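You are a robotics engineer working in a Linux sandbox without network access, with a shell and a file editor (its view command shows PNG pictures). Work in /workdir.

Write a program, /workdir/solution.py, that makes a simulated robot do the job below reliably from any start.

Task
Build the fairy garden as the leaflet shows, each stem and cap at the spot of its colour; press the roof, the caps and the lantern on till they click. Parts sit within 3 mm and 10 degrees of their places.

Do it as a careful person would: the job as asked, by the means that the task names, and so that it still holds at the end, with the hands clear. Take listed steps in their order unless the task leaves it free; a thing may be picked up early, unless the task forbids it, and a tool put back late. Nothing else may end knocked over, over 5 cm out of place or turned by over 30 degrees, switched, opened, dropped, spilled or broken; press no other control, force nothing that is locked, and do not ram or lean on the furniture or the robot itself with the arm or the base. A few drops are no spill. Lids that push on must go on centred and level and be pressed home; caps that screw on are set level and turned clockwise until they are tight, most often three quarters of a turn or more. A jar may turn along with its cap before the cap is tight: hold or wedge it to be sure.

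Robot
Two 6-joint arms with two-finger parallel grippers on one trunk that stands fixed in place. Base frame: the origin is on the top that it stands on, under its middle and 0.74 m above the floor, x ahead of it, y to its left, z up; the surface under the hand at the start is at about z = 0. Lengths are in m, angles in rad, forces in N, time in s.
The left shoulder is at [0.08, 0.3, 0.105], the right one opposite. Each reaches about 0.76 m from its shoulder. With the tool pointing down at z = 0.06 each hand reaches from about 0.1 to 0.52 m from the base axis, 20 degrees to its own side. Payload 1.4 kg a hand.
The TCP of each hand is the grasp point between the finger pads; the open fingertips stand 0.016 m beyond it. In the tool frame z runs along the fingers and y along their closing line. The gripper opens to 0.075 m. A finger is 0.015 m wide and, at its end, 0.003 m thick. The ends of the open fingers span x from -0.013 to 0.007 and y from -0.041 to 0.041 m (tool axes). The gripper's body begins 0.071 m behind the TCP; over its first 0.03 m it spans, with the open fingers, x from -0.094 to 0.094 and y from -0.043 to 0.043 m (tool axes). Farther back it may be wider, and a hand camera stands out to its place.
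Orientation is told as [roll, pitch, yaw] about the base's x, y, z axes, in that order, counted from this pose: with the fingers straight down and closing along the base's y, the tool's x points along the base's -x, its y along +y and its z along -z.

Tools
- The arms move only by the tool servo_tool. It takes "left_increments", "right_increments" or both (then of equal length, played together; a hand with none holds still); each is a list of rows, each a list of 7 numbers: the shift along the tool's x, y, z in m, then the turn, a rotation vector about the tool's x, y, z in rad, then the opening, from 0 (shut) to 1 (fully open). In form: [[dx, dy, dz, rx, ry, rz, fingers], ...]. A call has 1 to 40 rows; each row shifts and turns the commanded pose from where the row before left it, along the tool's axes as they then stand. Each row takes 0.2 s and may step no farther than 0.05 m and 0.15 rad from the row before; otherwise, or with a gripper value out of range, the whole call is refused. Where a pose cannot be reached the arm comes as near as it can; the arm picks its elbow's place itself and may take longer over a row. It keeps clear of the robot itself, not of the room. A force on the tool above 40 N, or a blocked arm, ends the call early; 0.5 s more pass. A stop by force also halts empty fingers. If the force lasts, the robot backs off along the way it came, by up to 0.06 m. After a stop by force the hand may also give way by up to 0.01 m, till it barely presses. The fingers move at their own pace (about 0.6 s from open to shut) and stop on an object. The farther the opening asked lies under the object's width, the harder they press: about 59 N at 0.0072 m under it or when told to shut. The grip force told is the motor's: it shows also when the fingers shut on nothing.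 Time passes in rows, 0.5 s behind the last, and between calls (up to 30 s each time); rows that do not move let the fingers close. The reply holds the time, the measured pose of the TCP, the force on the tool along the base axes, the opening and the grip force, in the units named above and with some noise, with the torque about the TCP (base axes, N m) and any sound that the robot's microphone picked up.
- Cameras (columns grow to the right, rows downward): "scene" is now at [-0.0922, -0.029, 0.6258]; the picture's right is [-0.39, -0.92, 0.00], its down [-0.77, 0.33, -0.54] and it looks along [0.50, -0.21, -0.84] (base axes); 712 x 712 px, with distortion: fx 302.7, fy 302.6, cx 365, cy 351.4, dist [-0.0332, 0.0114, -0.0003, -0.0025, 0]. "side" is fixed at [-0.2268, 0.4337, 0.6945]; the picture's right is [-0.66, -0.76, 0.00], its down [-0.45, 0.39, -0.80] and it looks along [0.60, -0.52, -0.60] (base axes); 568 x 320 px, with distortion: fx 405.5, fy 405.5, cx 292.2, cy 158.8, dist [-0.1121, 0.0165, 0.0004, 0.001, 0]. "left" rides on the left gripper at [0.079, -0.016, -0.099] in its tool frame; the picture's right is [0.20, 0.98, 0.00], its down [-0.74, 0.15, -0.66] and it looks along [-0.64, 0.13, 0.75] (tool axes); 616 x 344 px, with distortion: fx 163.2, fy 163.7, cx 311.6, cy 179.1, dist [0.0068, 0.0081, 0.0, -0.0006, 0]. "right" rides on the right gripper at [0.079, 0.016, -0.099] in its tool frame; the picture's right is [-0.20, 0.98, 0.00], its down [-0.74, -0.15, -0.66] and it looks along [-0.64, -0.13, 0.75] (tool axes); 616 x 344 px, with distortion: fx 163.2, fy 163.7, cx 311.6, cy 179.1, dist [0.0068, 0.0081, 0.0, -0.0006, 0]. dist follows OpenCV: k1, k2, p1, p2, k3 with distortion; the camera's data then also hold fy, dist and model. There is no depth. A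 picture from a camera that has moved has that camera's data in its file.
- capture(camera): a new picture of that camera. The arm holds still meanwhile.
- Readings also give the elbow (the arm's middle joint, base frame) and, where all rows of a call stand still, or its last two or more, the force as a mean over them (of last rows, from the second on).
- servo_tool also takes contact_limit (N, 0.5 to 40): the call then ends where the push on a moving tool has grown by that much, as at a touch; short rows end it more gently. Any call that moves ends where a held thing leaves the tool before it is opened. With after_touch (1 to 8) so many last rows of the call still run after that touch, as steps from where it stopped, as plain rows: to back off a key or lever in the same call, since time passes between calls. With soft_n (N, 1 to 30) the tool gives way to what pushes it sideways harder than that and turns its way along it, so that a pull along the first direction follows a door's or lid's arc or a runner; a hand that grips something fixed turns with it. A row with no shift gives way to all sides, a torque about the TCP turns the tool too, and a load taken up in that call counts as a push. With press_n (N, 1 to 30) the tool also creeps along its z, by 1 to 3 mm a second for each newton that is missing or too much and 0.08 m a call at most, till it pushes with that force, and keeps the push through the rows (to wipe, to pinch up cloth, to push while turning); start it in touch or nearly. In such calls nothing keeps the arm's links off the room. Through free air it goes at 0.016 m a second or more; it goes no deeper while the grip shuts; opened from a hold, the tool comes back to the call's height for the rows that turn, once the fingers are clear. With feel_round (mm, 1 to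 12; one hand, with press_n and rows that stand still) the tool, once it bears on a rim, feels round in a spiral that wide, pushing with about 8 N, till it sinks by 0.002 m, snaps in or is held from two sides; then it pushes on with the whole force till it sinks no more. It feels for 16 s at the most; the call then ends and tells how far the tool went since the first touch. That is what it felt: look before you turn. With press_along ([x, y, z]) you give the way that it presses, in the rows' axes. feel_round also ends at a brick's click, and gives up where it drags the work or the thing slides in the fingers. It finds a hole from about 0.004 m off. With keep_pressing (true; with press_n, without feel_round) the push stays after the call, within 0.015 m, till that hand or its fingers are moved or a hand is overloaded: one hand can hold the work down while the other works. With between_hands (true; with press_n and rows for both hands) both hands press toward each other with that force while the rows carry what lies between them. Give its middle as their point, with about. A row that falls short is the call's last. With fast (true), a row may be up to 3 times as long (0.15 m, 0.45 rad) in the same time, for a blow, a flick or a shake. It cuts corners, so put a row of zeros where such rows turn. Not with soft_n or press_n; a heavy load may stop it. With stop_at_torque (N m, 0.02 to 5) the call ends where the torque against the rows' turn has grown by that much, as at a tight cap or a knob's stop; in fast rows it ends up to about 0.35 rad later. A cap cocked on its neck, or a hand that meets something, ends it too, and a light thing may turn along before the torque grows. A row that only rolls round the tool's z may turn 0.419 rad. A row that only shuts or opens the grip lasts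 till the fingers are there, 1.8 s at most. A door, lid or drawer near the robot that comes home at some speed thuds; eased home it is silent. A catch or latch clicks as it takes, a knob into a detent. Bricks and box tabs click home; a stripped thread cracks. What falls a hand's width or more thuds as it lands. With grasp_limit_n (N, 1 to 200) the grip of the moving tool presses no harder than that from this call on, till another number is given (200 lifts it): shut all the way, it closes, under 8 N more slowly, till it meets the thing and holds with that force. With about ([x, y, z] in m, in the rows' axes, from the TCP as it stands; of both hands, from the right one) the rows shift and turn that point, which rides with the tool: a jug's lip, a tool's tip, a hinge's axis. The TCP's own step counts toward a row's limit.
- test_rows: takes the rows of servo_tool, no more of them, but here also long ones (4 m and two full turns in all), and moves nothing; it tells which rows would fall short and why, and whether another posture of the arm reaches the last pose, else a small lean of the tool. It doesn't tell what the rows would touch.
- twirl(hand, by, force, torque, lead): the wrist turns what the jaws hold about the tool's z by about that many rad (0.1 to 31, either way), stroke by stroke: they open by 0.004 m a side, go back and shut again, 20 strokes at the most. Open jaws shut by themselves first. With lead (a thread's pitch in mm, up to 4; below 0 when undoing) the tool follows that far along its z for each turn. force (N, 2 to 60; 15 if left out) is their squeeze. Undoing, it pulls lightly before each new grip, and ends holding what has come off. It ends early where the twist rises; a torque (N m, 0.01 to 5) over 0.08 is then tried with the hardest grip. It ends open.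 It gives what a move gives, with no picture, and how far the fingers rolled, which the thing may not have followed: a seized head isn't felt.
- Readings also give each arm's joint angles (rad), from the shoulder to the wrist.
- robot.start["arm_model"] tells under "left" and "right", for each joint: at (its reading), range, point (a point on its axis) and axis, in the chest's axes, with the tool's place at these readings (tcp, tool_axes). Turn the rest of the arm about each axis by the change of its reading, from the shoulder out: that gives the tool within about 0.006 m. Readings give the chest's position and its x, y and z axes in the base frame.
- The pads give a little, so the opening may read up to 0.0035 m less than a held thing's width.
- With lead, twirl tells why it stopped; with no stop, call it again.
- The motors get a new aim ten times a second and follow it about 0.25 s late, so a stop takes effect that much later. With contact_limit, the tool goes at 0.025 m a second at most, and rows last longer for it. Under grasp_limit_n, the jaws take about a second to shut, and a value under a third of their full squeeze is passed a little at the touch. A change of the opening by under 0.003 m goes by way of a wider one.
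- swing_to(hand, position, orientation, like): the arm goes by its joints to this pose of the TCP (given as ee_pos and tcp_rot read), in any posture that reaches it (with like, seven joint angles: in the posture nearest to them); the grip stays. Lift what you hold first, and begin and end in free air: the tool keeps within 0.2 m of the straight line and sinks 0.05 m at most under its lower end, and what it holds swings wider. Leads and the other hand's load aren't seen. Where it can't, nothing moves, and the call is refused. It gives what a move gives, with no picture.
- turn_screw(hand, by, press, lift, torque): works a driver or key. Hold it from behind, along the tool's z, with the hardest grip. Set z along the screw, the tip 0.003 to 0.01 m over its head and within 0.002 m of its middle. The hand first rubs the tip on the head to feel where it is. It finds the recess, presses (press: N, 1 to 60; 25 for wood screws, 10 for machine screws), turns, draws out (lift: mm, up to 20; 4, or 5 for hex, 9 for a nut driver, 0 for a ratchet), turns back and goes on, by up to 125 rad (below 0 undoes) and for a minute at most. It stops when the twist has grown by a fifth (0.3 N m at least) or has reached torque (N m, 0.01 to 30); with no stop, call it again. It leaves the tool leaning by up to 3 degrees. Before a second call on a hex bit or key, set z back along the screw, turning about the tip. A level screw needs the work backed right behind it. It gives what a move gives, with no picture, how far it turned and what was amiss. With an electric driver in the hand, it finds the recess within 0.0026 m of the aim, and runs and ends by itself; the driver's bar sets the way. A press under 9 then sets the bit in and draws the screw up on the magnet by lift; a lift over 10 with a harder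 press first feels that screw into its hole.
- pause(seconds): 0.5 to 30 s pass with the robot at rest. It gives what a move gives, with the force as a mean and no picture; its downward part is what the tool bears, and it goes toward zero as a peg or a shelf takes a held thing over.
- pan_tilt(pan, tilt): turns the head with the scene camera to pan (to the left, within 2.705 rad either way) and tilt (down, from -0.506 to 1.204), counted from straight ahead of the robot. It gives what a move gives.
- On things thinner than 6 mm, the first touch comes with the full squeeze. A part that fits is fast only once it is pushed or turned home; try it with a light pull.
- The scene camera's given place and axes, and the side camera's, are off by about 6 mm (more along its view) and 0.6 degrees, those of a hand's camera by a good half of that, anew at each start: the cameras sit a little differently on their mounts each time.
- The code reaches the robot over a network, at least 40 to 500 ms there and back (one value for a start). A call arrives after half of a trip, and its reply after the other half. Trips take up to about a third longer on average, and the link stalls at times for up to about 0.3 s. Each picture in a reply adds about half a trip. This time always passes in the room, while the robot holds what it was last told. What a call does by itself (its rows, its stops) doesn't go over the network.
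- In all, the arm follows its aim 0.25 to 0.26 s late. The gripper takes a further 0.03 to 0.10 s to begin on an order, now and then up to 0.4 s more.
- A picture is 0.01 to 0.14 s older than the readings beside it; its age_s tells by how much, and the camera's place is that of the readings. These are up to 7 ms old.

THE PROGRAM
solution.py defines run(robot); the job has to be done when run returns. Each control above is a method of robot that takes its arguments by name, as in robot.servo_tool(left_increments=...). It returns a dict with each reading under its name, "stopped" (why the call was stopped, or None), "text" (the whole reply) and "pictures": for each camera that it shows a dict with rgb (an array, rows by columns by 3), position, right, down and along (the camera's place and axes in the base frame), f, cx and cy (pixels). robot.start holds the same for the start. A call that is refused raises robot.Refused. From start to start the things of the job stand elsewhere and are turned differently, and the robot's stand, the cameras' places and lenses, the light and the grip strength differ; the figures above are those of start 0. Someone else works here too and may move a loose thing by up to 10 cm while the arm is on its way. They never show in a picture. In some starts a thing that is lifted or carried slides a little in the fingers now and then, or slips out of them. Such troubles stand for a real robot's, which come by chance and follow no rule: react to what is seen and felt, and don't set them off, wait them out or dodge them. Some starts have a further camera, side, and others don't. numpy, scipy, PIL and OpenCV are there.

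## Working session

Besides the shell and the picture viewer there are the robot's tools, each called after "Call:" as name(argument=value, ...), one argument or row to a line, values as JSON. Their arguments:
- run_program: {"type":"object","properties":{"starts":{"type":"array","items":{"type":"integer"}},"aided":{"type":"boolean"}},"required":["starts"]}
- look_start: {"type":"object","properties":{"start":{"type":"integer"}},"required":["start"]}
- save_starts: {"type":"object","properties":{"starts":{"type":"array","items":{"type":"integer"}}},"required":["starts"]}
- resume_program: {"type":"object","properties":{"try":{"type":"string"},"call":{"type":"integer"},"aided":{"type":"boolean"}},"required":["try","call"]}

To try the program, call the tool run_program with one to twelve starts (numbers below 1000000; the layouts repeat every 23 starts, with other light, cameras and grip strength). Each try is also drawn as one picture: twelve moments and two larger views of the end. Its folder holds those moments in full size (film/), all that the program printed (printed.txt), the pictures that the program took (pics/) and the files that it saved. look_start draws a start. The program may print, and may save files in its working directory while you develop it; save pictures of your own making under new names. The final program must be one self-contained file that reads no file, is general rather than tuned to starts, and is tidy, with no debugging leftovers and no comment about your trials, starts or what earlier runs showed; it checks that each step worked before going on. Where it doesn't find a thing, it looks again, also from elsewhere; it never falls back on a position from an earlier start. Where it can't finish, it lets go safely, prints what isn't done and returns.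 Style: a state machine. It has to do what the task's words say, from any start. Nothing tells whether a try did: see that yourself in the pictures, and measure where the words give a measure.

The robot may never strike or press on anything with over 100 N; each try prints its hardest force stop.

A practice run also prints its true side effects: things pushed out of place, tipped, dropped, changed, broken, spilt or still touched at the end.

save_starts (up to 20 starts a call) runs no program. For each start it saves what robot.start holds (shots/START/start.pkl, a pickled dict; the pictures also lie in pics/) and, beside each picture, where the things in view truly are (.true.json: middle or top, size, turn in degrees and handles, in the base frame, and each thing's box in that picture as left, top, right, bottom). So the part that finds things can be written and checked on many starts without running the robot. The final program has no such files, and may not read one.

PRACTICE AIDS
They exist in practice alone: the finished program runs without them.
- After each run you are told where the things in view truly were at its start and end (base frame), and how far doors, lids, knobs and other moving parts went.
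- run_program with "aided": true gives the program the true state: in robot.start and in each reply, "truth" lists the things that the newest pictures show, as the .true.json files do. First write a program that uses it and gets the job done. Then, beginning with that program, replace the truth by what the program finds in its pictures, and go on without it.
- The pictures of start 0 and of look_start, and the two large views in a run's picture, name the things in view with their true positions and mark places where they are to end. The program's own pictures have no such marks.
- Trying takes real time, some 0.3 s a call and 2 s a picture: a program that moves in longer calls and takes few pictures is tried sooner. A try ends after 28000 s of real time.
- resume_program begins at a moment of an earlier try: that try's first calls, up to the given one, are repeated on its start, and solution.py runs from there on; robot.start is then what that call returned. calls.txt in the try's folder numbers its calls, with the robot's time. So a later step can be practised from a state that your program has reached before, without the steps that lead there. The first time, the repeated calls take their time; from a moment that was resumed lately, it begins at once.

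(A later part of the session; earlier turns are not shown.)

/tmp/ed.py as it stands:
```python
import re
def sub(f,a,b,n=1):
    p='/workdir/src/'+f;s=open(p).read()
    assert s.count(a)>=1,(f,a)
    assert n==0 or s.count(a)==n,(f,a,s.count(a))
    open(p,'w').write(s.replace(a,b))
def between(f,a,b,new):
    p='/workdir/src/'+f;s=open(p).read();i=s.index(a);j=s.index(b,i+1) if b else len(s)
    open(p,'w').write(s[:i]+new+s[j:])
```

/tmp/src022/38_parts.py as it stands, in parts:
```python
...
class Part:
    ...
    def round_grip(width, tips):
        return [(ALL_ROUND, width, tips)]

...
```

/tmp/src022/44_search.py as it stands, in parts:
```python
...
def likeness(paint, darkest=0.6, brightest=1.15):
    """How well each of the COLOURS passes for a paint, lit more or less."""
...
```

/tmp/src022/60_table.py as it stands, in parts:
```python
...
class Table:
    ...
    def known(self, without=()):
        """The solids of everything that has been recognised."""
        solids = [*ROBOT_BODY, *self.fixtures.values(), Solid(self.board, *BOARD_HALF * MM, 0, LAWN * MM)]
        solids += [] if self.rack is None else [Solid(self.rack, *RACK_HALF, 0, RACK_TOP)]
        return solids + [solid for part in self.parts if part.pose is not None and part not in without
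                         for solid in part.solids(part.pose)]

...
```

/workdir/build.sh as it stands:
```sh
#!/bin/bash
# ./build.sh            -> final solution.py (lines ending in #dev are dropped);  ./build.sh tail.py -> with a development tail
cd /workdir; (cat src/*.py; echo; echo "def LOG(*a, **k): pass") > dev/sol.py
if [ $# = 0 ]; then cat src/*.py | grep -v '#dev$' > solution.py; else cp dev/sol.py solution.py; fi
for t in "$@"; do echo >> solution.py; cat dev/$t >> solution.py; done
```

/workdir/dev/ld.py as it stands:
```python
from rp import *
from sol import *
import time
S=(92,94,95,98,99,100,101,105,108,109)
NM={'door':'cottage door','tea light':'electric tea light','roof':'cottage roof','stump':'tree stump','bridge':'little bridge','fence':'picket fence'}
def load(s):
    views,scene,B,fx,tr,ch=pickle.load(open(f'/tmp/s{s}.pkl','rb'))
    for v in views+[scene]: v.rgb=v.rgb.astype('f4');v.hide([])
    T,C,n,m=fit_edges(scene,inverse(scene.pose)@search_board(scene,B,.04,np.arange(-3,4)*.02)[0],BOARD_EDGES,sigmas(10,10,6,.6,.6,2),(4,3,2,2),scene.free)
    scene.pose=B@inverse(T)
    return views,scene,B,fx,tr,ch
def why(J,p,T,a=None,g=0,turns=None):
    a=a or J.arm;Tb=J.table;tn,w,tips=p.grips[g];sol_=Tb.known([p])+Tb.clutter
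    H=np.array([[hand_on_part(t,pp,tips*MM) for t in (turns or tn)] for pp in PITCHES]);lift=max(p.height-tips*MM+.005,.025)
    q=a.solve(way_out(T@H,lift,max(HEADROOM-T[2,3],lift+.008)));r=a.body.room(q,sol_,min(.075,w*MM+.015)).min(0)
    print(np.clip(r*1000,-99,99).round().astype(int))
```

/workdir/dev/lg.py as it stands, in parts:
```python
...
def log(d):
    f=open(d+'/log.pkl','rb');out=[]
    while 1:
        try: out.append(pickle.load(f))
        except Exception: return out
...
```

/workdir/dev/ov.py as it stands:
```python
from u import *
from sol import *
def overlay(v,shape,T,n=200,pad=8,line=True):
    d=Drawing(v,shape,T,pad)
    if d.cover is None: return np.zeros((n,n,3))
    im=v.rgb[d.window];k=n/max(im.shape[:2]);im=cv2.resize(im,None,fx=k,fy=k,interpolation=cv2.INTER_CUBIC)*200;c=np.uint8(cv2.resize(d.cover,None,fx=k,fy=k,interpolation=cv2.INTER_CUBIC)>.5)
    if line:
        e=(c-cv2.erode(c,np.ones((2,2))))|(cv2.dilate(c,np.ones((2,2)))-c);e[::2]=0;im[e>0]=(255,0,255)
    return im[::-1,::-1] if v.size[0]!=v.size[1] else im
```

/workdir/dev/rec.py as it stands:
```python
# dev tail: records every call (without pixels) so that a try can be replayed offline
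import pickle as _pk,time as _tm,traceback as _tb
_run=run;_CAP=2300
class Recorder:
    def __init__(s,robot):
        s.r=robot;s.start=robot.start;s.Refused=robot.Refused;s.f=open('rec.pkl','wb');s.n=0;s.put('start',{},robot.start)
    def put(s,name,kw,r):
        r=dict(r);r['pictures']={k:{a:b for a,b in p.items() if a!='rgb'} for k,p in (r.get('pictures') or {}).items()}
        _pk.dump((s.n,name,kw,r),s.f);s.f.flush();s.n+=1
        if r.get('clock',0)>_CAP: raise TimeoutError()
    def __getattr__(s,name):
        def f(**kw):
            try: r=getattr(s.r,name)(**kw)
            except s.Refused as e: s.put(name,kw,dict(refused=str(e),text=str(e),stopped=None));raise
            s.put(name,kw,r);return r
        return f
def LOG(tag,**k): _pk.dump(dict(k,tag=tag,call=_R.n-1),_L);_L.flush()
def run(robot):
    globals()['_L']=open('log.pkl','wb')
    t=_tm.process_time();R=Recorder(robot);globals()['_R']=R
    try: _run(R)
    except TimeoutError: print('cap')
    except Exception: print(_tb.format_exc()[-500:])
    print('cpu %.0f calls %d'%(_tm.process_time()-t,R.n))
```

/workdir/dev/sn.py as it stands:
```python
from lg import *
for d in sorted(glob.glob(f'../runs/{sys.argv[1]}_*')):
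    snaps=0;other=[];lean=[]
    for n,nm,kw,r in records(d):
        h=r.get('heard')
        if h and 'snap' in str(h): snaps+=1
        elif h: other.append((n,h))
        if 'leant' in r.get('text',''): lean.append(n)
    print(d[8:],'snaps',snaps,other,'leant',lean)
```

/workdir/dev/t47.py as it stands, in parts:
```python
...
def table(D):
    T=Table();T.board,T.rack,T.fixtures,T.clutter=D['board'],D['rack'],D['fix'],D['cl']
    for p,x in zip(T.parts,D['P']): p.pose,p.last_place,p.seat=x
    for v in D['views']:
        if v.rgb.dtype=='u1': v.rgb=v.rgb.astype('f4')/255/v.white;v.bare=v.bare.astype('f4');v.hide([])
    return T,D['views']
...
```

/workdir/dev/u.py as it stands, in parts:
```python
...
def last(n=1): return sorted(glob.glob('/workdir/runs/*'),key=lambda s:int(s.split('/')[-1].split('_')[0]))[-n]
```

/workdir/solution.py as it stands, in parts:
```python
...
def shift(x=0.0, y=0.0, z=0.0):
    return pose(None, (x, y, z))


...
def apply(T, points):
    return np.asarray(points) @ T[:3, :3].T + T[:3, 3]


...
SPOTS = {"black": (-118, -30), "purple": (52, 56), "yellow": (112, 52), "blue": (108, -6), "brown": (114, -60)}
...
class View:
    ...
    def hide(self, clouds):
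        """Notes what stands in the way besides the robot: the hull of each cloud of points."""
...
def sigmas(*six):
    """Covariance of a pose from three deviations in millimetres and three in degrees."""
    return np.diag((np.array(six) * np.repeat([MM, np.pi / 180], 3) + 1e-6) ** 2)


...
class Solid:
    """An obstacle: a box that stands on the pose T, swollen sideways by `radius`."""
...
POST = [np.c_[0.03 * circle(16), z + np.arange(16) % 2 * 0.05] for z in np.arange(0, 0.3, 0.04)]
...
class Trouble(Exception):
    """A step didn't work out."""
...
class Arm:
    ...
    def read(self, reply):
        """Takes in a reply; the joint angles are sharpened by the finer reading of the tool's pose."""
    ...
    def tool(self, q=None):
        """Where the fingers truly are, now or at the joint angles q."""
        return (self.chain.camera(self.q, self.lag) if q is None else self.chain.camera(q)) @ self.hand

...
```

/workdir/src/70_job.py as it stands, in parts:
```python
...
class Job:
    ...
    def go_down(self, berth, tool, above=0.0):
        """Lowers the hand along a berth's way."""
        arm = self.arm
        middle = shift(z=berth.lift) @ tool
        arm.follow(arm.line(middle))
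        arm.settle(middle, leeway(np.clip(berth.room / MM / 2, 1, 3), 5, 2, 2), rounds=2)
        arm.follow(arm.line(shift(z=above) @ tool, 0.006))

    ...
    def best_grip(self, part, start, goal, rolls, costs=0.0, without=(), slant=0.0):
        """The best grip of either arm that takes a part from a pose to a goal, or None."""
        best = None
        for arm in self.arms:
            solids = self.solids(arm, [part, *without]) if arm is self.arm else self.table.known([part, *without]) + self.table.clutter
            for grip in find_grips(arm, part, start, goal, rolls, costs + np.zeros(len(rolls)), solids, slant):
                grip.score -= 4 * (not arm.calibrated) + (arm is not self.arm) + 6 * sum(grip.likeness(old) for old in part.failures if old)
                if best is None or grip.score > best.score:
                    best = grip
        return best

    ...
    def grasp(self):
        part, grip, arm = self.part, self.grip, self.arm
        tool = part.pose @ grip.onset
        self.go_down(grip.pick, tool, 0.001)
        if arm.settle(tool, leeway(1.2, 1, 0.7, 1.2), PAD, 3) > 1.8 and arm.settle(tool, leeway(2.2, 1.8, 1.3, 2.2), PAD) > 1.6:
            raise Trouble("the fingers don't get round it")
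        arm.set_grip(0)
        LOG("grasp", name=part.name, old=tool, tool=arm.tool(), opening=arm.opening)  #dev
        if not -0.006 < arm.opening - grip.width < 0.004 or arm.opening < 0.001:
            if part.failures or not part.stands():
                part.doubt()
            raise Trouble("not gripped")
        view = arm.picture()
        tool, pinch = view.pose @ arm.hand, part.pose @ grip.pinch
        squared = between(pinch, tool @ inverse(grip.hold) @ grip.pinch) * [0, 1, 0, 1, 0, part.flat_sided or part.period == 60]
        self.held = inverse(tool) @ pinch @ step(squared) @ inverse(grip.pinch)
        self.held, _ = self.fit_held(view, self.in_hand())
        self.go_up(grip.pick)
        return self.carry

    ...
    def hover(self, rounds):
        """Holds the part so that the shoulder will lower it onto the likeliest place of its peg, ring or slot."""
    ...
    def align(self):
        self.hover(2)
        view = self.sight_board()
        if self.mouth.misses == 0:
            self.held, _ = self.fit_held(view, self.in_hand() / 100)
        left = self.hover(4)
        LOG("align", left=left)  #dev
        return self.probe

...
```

View /workdir/dev/a.png

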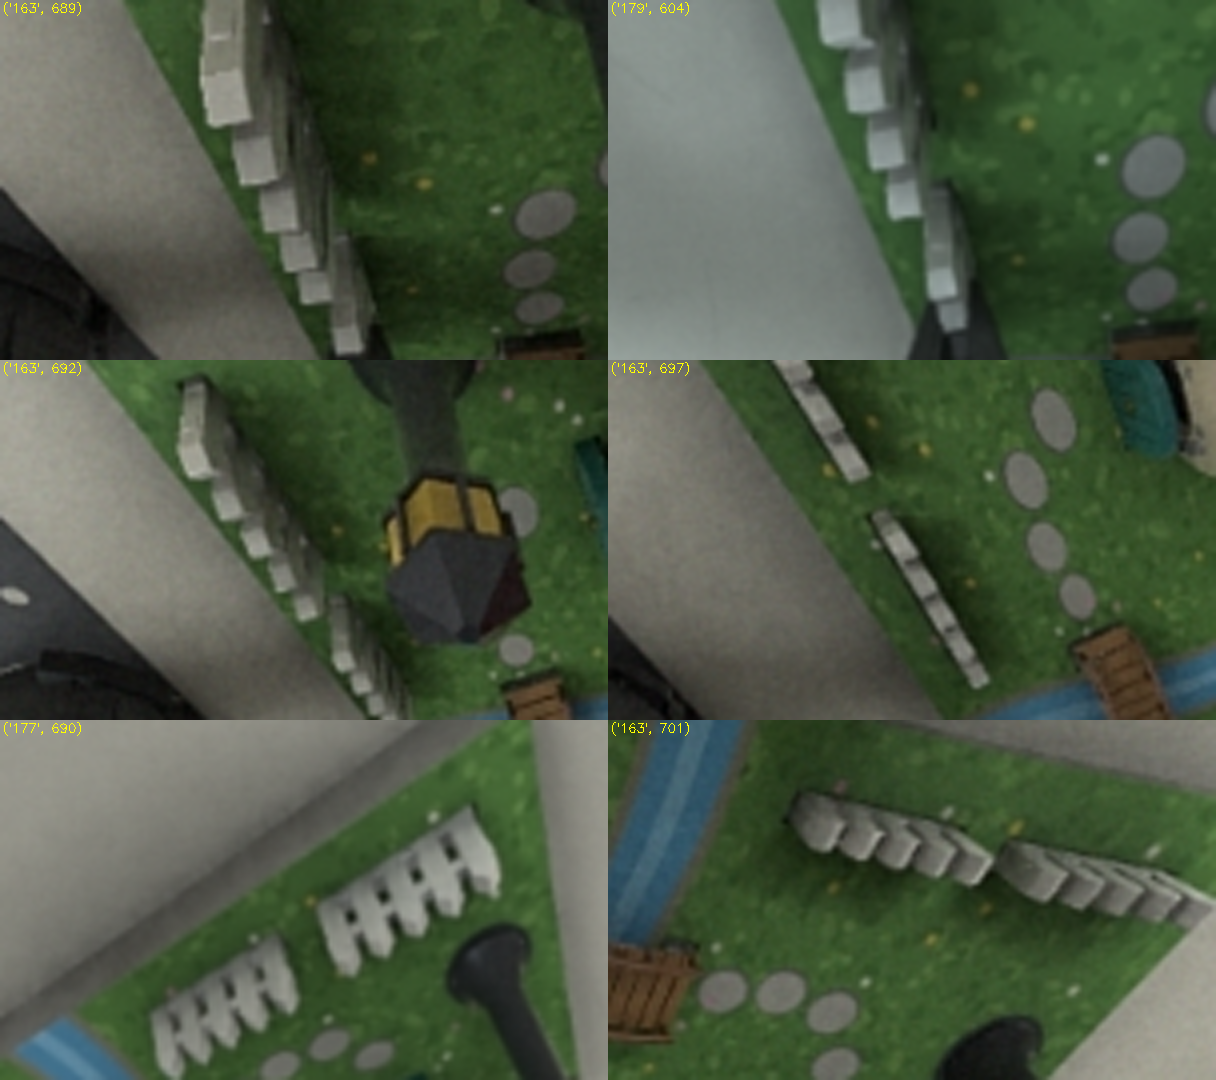

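```bash
cd /workdir/dev && export OMP_NUM_THREADS=1 OPENBLAS_NUM_THREADS=1 && python3 - <<'EOF'
from lg import *
G=[];import collections;N=collections.defaultdict(list)
for d in sorted(glob.glob('../runs/02[23]_*')):
    first=False;last={}
    for e in log(d):
        if e['tag']=='state':
            st=e['state'];nm=e['name'];nf=0
        if e['tag']=='follow': nf+=1;first=True
        if e['tag']=='nudge' and st=='grasp' and nf==2 and first: first=False;G.append((round(-e['gap'][2],1),d[-3:],nm))
        if e['tag']=='probe': last[nm]=max(last.get(nm,0),e['n'])
    for k,v in last.items(): N[k].append(v)
G.sort();print(len(G),G[:3],G[-12:])
for k,v in N.items(): print(k,sorted(v)[::-1][:8],np.mean(v).round(1))
EOF
cd /workdir; ./build.sh; awk '{ if (length($0)>132) print FILENAME":"FNR": "length($0) }' src/*.py | wc -l;  awk '{ if (length($0)>132) print FNR": "length($0) }' solution.py | tr '\n' ' '; wc solution.py; grep -n -B3 -A1 '^# -----' solution.py | head -90
```

```text
427 [(np.float64(-5.6), '166', 'roof'), (np.float64(-4.4), '178', 'lamp post'), (np.float64(-4.1), '178', 'stump')] [(np.float64(3.2), '167', 'lantern'), (np.float64(3.2), '170', 'upper storey'), (np.float64(3.2), '185', 'lamp post'), (np.float64(3.3), '177', 'lantern'), (np.float64(3.3), '177', 'yellow cap'), (np.float64(3.3), '178', 'chimney pot'), (np.float64(3.5), '172', 'lantern'), (np.float64(3.6), '172', 'purple cap'), (np.float64(3.8), '178', 'short stem'), (np.float64(3.9), '167', 'short stem'), (np.float64(3.9), '172', 'blue cap'), (np.float64(13.3), '179', 'tea light')]
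door [21, 5, 4, 2, 2, 2, 2, 1] 2.0
tea light [2, 0, 0, 0, 0, 0, 0, 0] 0.1
lower storey [3, 1, 1, 0, 0, 0, 0, 0] 0.2
upper storey [1, 0, 0, 0, 0, 0, 0, 0] 0.0
roof [2, 1, 1, 0, 0, 0, 0, 0] 0.2
chimney pot [1, 1, 0, 0, 0, 0, 0, 0] 0.1
lamp post [2, 1, 0, 0, 0, 0, 0, 0] 0.1
tall stem [1, 1, 1, 1, 1, 1, 1, 0] 0.3
medium stem [2, 1, 1, 1, 1, 1, 1, 1] 0.4
short stem [1, 1, 1, 1, 1, 1, 1, 1] 0.3
lantern [1, 0, 0, 0, 0, 0, 0, 0] 0.0
purple cap [1, 1, 1, 1, 1, 1, 0, 0] 0.2
blue cap [1, 1, 1, 1, 1, 1, 1, 1] 0.3
yellow cap [0, 0, 0, 0, 0, 0, 0, 0] 0.0
stump [2, 2, 1, 1, 1, 1, 1, 1] 0.6
bridge [7, 5, 3, 2, 2, 1, 1, 1] 0.9
fence [7, 4, 4, 2, 1, 1, 1, 1] 1.1
14
755: 137 814: 137 948: 144 1522: 135 1542: 140 1574: 137 1793: 136 1995: 135 1997: 140   2367  15265 121648 solution.py
14-TOOL_DOWN = np.diag([-1.0, 1.0, -1.0])
15-
16-
17:# ---------------------------------------------------------------- geometry
18-
--
102-    return pose(rot(UP * yaw) @ rot([0, pitch, 0]) @ rot([roll, 0, 0]) @ TOOL_DOWN, place)
103-
104-
105:# ---------------------------------------------------------------- the garden base
106-
--
150-BOARD_EDGES = board_edges()
151-
152-
153:# ---------------------------------------------------------------- arm kinematics
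154-
--
281-        return np.sqrt((fit.fun[:6 * len(q)].reshape(-1, 6) ** 2).mean(1))
282-
283-
284:# ---------------------------------------------------------------- pictures
285-
--
436-    "rack": (0.86, 0.71, 0.53), "slot": (0.3, 0.23, 0.15), "hole": (0.2, 0.18, 0.15), "finger": (0.33, 0.33, 0.35)}
437-
438-
439:# ---------------------------------------------------------------- shapes
440-
--
593-    A[:3, 3:] = np.cross(T[:3, 3], T[:3, :3].T).T
594-    return A @ spread @ A.T
595-
596:# ---------------------------------------------------------------- the kit
597-
--
703-             for face in slab([x - 3, x + 3], 13, 13.1, -half, half, "slot")]
704-    return Shape(*([(apply(flat(0, 0, np.pi / 2), corners), paint) for corners, paint in faces] for faces in (block, slots)))
705-
706:# ---------------------------------------------------------------- the parts and their places
707-
--
857-
858-
859-
860:# ---------------------------------------------------------------- the room
861-
--
932-    return T if score > 0.015 else None
933-
934-
935:# ---------------------------------------------------------------- searching the table
936-
--
1029-
1030-
1031-
1032:# ---------------------------------------------------------------- the arm's body
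1033-
--
1146-        return None
1147-
1148-
1149:# ---------------------------------------------------------------- moving a soft arm
1150-
--
1352-        view.hide([])
1353-
1354-
1355:# ---------------------------------------------------------------- choosing a grip
1356-
--
1498-        self.misses += 1
1499-
1500-
1501:# ---------------------------------------------------------------- what is known of the table
1502-
--
1766-        return spots
1767-
1768-
1769:# ---------------------------------------------------------------- the job
1770-
```

```bash
cd /workdir; for n in 755 814 948 1522 1542 1574 1793 1995 1997; do sed -n "$((n-1)),$((n+1))p" solution.py; echo ---; done; sed -n 255,282p solution.py; sed -n 420,437p solution.py; python3 -m pyflakes solution.py 2>&1 | head; python3 -m pycodestyle --max-line-length=132 solution.py 2>&1 | head -20
```

```text
        rests = np.flatnonzero((heights == ndimage.minimum_filter1d(heights, 41, mode="mirror")) | (angles == 0))
        leans = [(angles[a], lean) for a, b in zip(rests, rests[1:]) for lean in np.linspace(0, 0.75, 4) * angles[heights[a:b].argmax()]]
        return np.union1d(angles[rests], -angles[rests] * (self.name == "door")), leans
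---
    for size, top, colour, radius in (("tall", 52, "purple", 20), ("medium", 38, "yellow", 17.5), ("short", 24, "blue", 15)):
        stems.append(Part(size + " stem", stem_shape(top, colour), ["cream", "brass"], (*SPOTS[colour], 0), 10, round_grip(15, top / 2)))
        tops.append(Part(colour + " cap", cap_shape(radius, colour), [colour], (*SPOTS[colour], top), 7,
---
    along = gap @ tint
    return 1 / (1 + (along / (0.035 + 0.25 * np.ptp(paint))) ** 2 + ((gap ** 2).sum(1) - along ** 2) / (0.035 + 0.08 * np.ptp(paint)) ** 2) ** 2

---
        self.clutter = [Solid(shift(0.4), 0.4, 1, 0, 0.045)] + [
            Solid(self.board @ shift(side * 0.7), half, 0.6, 0, top) for side in (-1, 1) for half, top in ((0.55, 0.07), (0.35, 0.12))]
        self.fixtures["far left"] = Solid(shift(0.48, self.board[1, 3] + 0.67) @ LEAFLET_LEAN @ shift(0.1), 0.25, 0.3, 0, 0, -0.2)
---
        board, _ = search_board(view, self.board, 0.12, np.arange(-6, 7) * 0.025)
        T, _, matched, _ = fit_edges(view, inverse(view.pose) @ board, BOARD_EDGES, sigmas(10, 10, 6, 0.6, 0.6, 2), (4, 3, 2, 2), view.free)
        if matched > 60 and norm(between(self.board, board)[:3]) > 0.04:
---
        """Marks in a view what all the parts but one hide, and what further clouds of points do."""
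        view.hide([*POST, *clouds, *(apply(each.pose, each.cloud) for each in self.parts if each.pose is not None and each is not part)])

---
        return self.table.known(without) + self.table.clutter + [
            Solid(shift(*middle), 0, 0, radius, radius, -radius) for middle, radius in zip(middles[0], radii + 0.015) if radius > 0.033]

---
        for arm in self.arms:
            solids = self.solids(arm, [part, *without]) if arm is self.arm else self.table.known([part, *without]) + self.table.clutter
            for grip in find_grips(arm, part, start, goal, rolls, costs + np.zeros(len(rolls)), solids, slant):
---
            for grip in find_grips(arm, part, start, goal, rolls, costs + np.zeros(len(rolls)), solids, slant):
                grip.score -= 4 * (not arm.calibrated) + (arm is not self.arm) + 6 * sum(grip.likeness(old) for old in part.failures if old)
                if best is None or grip.score > best.score:
---
    def calibrate(self, sightings, board):
        """Fits the errors to sightings (q, lag, camera in the board's frame, spell).

        The board lies level, somewhere near `board`, and still within each spell.
        The frame is tied to the place that the readings give for a hand straight ahead of the shoulder.
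        """
        q, lag, seen, spell = (np.array(column) for column in zip(*sightings))
        _, spell = np.unique(spell, return_inverse=True)
        back, home = inverse(seen), tool_pose([0.4, self.foot[1], 0.11])
        share = np.eye(spell.max() + 1)[spell]
        share = share @ (share / share.sum(0)).T

        def misfit(scaled):
            cameras = self.camera(q, lag, self.USUAL + scaled * self.SPREAD)
            boards = inverse(board) @ cameras @ back
            turn = rotvec(boards[:, :3, :3])
            mean_turn = share @ turn * UP
            slide = apply(inverse(board), cameras[:, :3, 3]) - Rotation.from_rotvec(mean_turn).apply(seen[:, :3, 3])
            mean_slide = share @ slide * [1, 1, 0]
            gaps = np.c_[(slide - mean_slide) / 0.0005, (turn - mean_turn) / 0.0025]
            gaps /= np.sqrt(np.sqrt(1 + (gaps ** 2).mean(1, keepdims=True) / 2))
            stand, true = self.real(self.backward(home), 0.0, self.USUAL + scaled * self.SPREAD)
            return np.r_[gaps.ravel(), scaled, (stand @ self.forward(true) - self.frame @ home)[:3, 3] / 0.003]

        fit = least_squares(misfit, (self.errors - self.USUAL) / self.SPREAD, max_nfev=12)
        self.errors = self.USUAL + fit.x * self.SPREAD
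        return np.sqrt((fit.fun[:6 * len(q)].reshape(-1, 6) ** 2).mean(1))

            change = np.linalg.solve(information, J.T @ (weight * gap) - prior @ drift)
        T = T @ step(change[:6])
        matched = (trust > 0.2) & (abs(gap - J @ change) < 0.7)
        result = T, np.linalg.inv(information)[:6, :6], matched.sum(), shown.sum()
    return result



# Colours as they look beside the table, which counts as (1, 1, 1).
PAINTS = {
    "cream": (1.0, 0.97, 0.86), "cream inside": (0.57, 0.54, 0.45), "pink": (0.96, 0.78, 0.8), "pink collar": (0.75, 0.56, 0.58),
    "pink inside": (0.51, 0.39, 0.38), "clay": (0.83, 0.48, 0.27), "clay inside": (0.4, 0.19, 0.08),
    "frame": (0.45, 0.34, 0.24), "pane": (0.74, 0.63, 0.3), "brass": (0.68, 0.53, 0.18), "stone": (0.57, 0.57, 0.58),
    "teal": (0.23, 0.57, 0.59), "white": (1.02, 1.04, 1.1), "flame": (1.03, 0.88, 0.6), "iron": (0.28, 0.29, 0.32),
    "bark": (0.45, 0.32, 0.22), "sawn": (0.96, 0.84, 0.66), "wood": (0.62, 0.46, 0.34), "rail": (0.5, 0.37, 0.27),
    "red": (0.89, 0.35, 0.34), "purple": (0.63, 0.46, 0.9), "yellow": (1.09, 0.92, 0.32), "blue": (0.33, 0.56, 0.9),
    "rack": (0.86, 0.71, 0.53), "slot": (0.3, 0.23, 0.15), "hole": (0.2, 0.18, 0.15), "finger": (0.33, 0.33, 0.35)}
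python3.13: No module named pyflakes
python3.13: No module named pycodestyle
```

```bash
cd /workdir; sed -n 1,20p src/44_search.py; cd /tmp && cat > e2.py <<'EOF'
from ed import *
import glob
sub('20_chain.py','''        return np.sqrt((fit.fun[:6 * len(q)].reshape(-1, 6) ** 2).mean(1))
''','')
sub('38_parts.py','''        leans = [(angles[a], lean) for a, b in zip(rests, rests[1:]) for lean in''','''        leans = [(angles[a], lean) for a, b in zip(rests, rests[1:])
                 for lean in''')
sub('38_parts.py','''(*SPOTS[colour], 0), 10, round_grip(15, top / 2)))''','''(*SPOTS[colour], 0), 10,
                          round_grip(15, top / 2)))''')
sub('44_search.py','''    along = gap @ tint
    return 1 / (1 + (along / (0.035 + 0.25 * np.ptp(paint))) ** 2 + ((gap ** 2).sum(1) - along ** 2) / (0.035 + 0.08 * np.ptp(paint)) ** 2) ** 2
''','''    along = (gap @ tint) ** 2
    across = (gap ** 2).sum(1) - along
    return (1 + along / (0.035 + 0.25 * np.ptp(paint)) ** 2 + across / (0.035 + 0.08 * np.ptp(paint)) ** 2) ** -2
''')
sub('60_table.py','''        self.clutter = [Solid(shift(0.4), 0.4, 1, 0, 0.045)] + [
            Solid(self.board @ shift(side * 0.7), half, 0.6, 0, top) for side in (-1, 1) for half, top in ((0.55, 0.07), (0.35, 0.12))]
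''','''        self.clutter = [Solid(shift(0.4), 0.4, 1, 0, 0.045)]
        for half, top in ((0.55, 0.07), (0.35, 0.12)):
            self.clutter += [Solid(self.board @ shift(side * 0.7), half, 0.6, 0, top) for side in (-1, 1)]
''')
sub('60_table.py','''BOARD_EDGES, sigmas(10, 10, 6, 0.6, 0.6, 2), (4, 3, 2, 2), view.free)''','''BOARD_EDGES, sigmas(10, 10, 6, 0.6, 0.6, 2),
                                     (4, 3, 2, 2), view.free)''')
sub('60_table.py','''        view.hide([*POST, *clouds, *(apply(each.pose, each.cloud) for each in self.parts if each.pose is not None and each is not part)])
''','''        others = [apply(each.pose, each.cloud) for each in self.parts if each.pose is not None and each is not part]
        view.hide([*POST, *clouds, *others])
''')
sub('70_job.py','''        return self.table.known(without) + self.table.clutter + [
            Solid(shift(*middle), 0, 0, radius, radius, -radius) for middle, radius in zip(middles[0], radii + 0.015) if radius > 0.033]
''','''        balls = [Solid(shift(*middle), 0, 0, radius, radius, -radius)
                 for middle, radius in zip(middles[0], radii + 0.015) if radius > 0.033]
        return self.table.known(without) + self.table.clutter + balls
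''')
sub('70_job.py','''        best = None
        for arm in self.arms:
            solids = self.solids(arm, [part, *without]) if arm is self.arm else self.table.known([part, *without]) + self.table.clutter
''','''        best, without = None, [part, *without]
        for arm in self.arms:
            solids = self.solids(arm, without) if arm is self.arm else self.table.known(without) + self.table.clutter
''')
sub('70_job.py',''' + (arm is not self.arm) + 6 * sum(grip.likeness(old) for old in part.failures if old)
''',''' + (arm is not self.arm)
                grip.score -= 6 * sum(grip.likeness(old) for old in part.failures if old)
''')
sub('70_job.py','''        self.go_down(grip.pick, tool, 0.001)
''','''        self.go_down(grip.pick, tool, 0.001)
        if arm.tool()[2, 3] - tool[2, 3] > 0.009:
            raise Trouble("something is in the fingers' way")
''')
for i,f in enumerate(sorted(glob.glob('/workdir/src/*.py'))):
    s=open(f).read().strip('\n');open(f,'w').write(('\n\n' if i else '')+s+'\n')
EOF
python3 e2.py; cd /workdir; ./build.sh; python3 - <<'EOF'
import ast,re,collections
s=open('/workdir/solution.py').read();t=ast.parse(s)
names=collections.Counter(re.findall(r'[A-Za-z_]\w*',s))
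for n in ast.walk(t):
    if isinstance(n,(ast.FunctionDef,ast.ClassDef)) and names[n.name]<2: print('unused',n.name)
    if isinstance(n,ast.Name) and isinstance(n.ctx,ast.Store) and names[n.id]<2: print('unused',n.id,n.lineno)
    if isinstance(n,ast.Attribute) and isinstance(n.ctx,ast.Store) and not any(isinstance(m,ast.Attribute) and m.attr==n.attr and isinstance(m.ctx,ast.Load) for m in ast.walk(t)): print('attr',n.attr,n.lineno)
    if isinstance(n,ast.FunctionDef):
        st={m.id for m in ast.walk(n) if isinstance(m,ast.Name) and isinstance(m.ctx,ast.Store)}|{a.arg for a in n.args.args}
        ld={m.id for m in ast.walk(n) if isinstance(m,ast.Name) and isinstance(m.ctx,ast.Load)}
        if st-ld-{'_'}: print('local',n.name,st-ld)
print('LOG' in s, '\n\n\n\n' in s, max(map(len,s.split('\n'))))
EOF
```

```text
# ---------------------------------------------------------------- searching the table

LEVELS = 40
COLOURS = (np.indices([LEVELS] * 3).reshape(3, -1).T + 0.5) * 1.3 / LEVELS


def likeness(paint, darkest=0.6, brightest=1.15):
    """How well each of the COLOURS passes for a paint, lit more or less."""
    paint = np.array(paint)
    light = np.clip(COLOURS @ paint / (paint @ paint), darkest, brightest)[:, None]
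    tint = unit((paint - paint.mean() + 1e-6) @ CONTRAST)
    gap = (COLOURS - light * paint) @ CONTRAST
    along = gap @ tint
    return 1 / (1 + (along / (0.035 + 0.25 * np.ptp(paint))) ** 2 + ((gap ** 2).sum(1) - along ** 2) / (0.035 + 0.08 * np.ptp(paint)) ** 2) ** 2


TABLE_LIKENESS = likeness((1, 1, 1), 0.45, 1.3)

local align {'left', '_'}
False False 132
```

```bash
cd /tmp && cat > e3.py <<'EOF'
from ed import *
sub('70_job.py','''        left = self.hover(4)
        LOG("align", left=left)  #dev
''','''        self.hover(4)
''')
EOF
python3 e3.py; cd /workdir; ./build.sh rec.py; cd dev; export OMP_NUM_THREADS=1 OPENBLAS_NUM_THREADS=1; python3 bench.py "[3,9]" "[0]"
```

```text
3/0 cpu 8  [door l-12 p-0.05] [tea light l-6 p-0.15] [lower storey l-6 p-0.15] [upper storey l-6 p-0.15] [roof l-8 p-0.45] [chimney pot l-9 p-0.45] [bridge r-11 p-0.05 STOP] [fence l-9 p0.00] [fence l-6 p-0.05] [fence r-18 p-0.55] LEFT []
9/0 cpu 6  [tea light r-16 p0.45] [lamp post r-8 p-0.60] [blue cap r-13 p-0.75] [stump r-10 p-0.75] LEFT []
```

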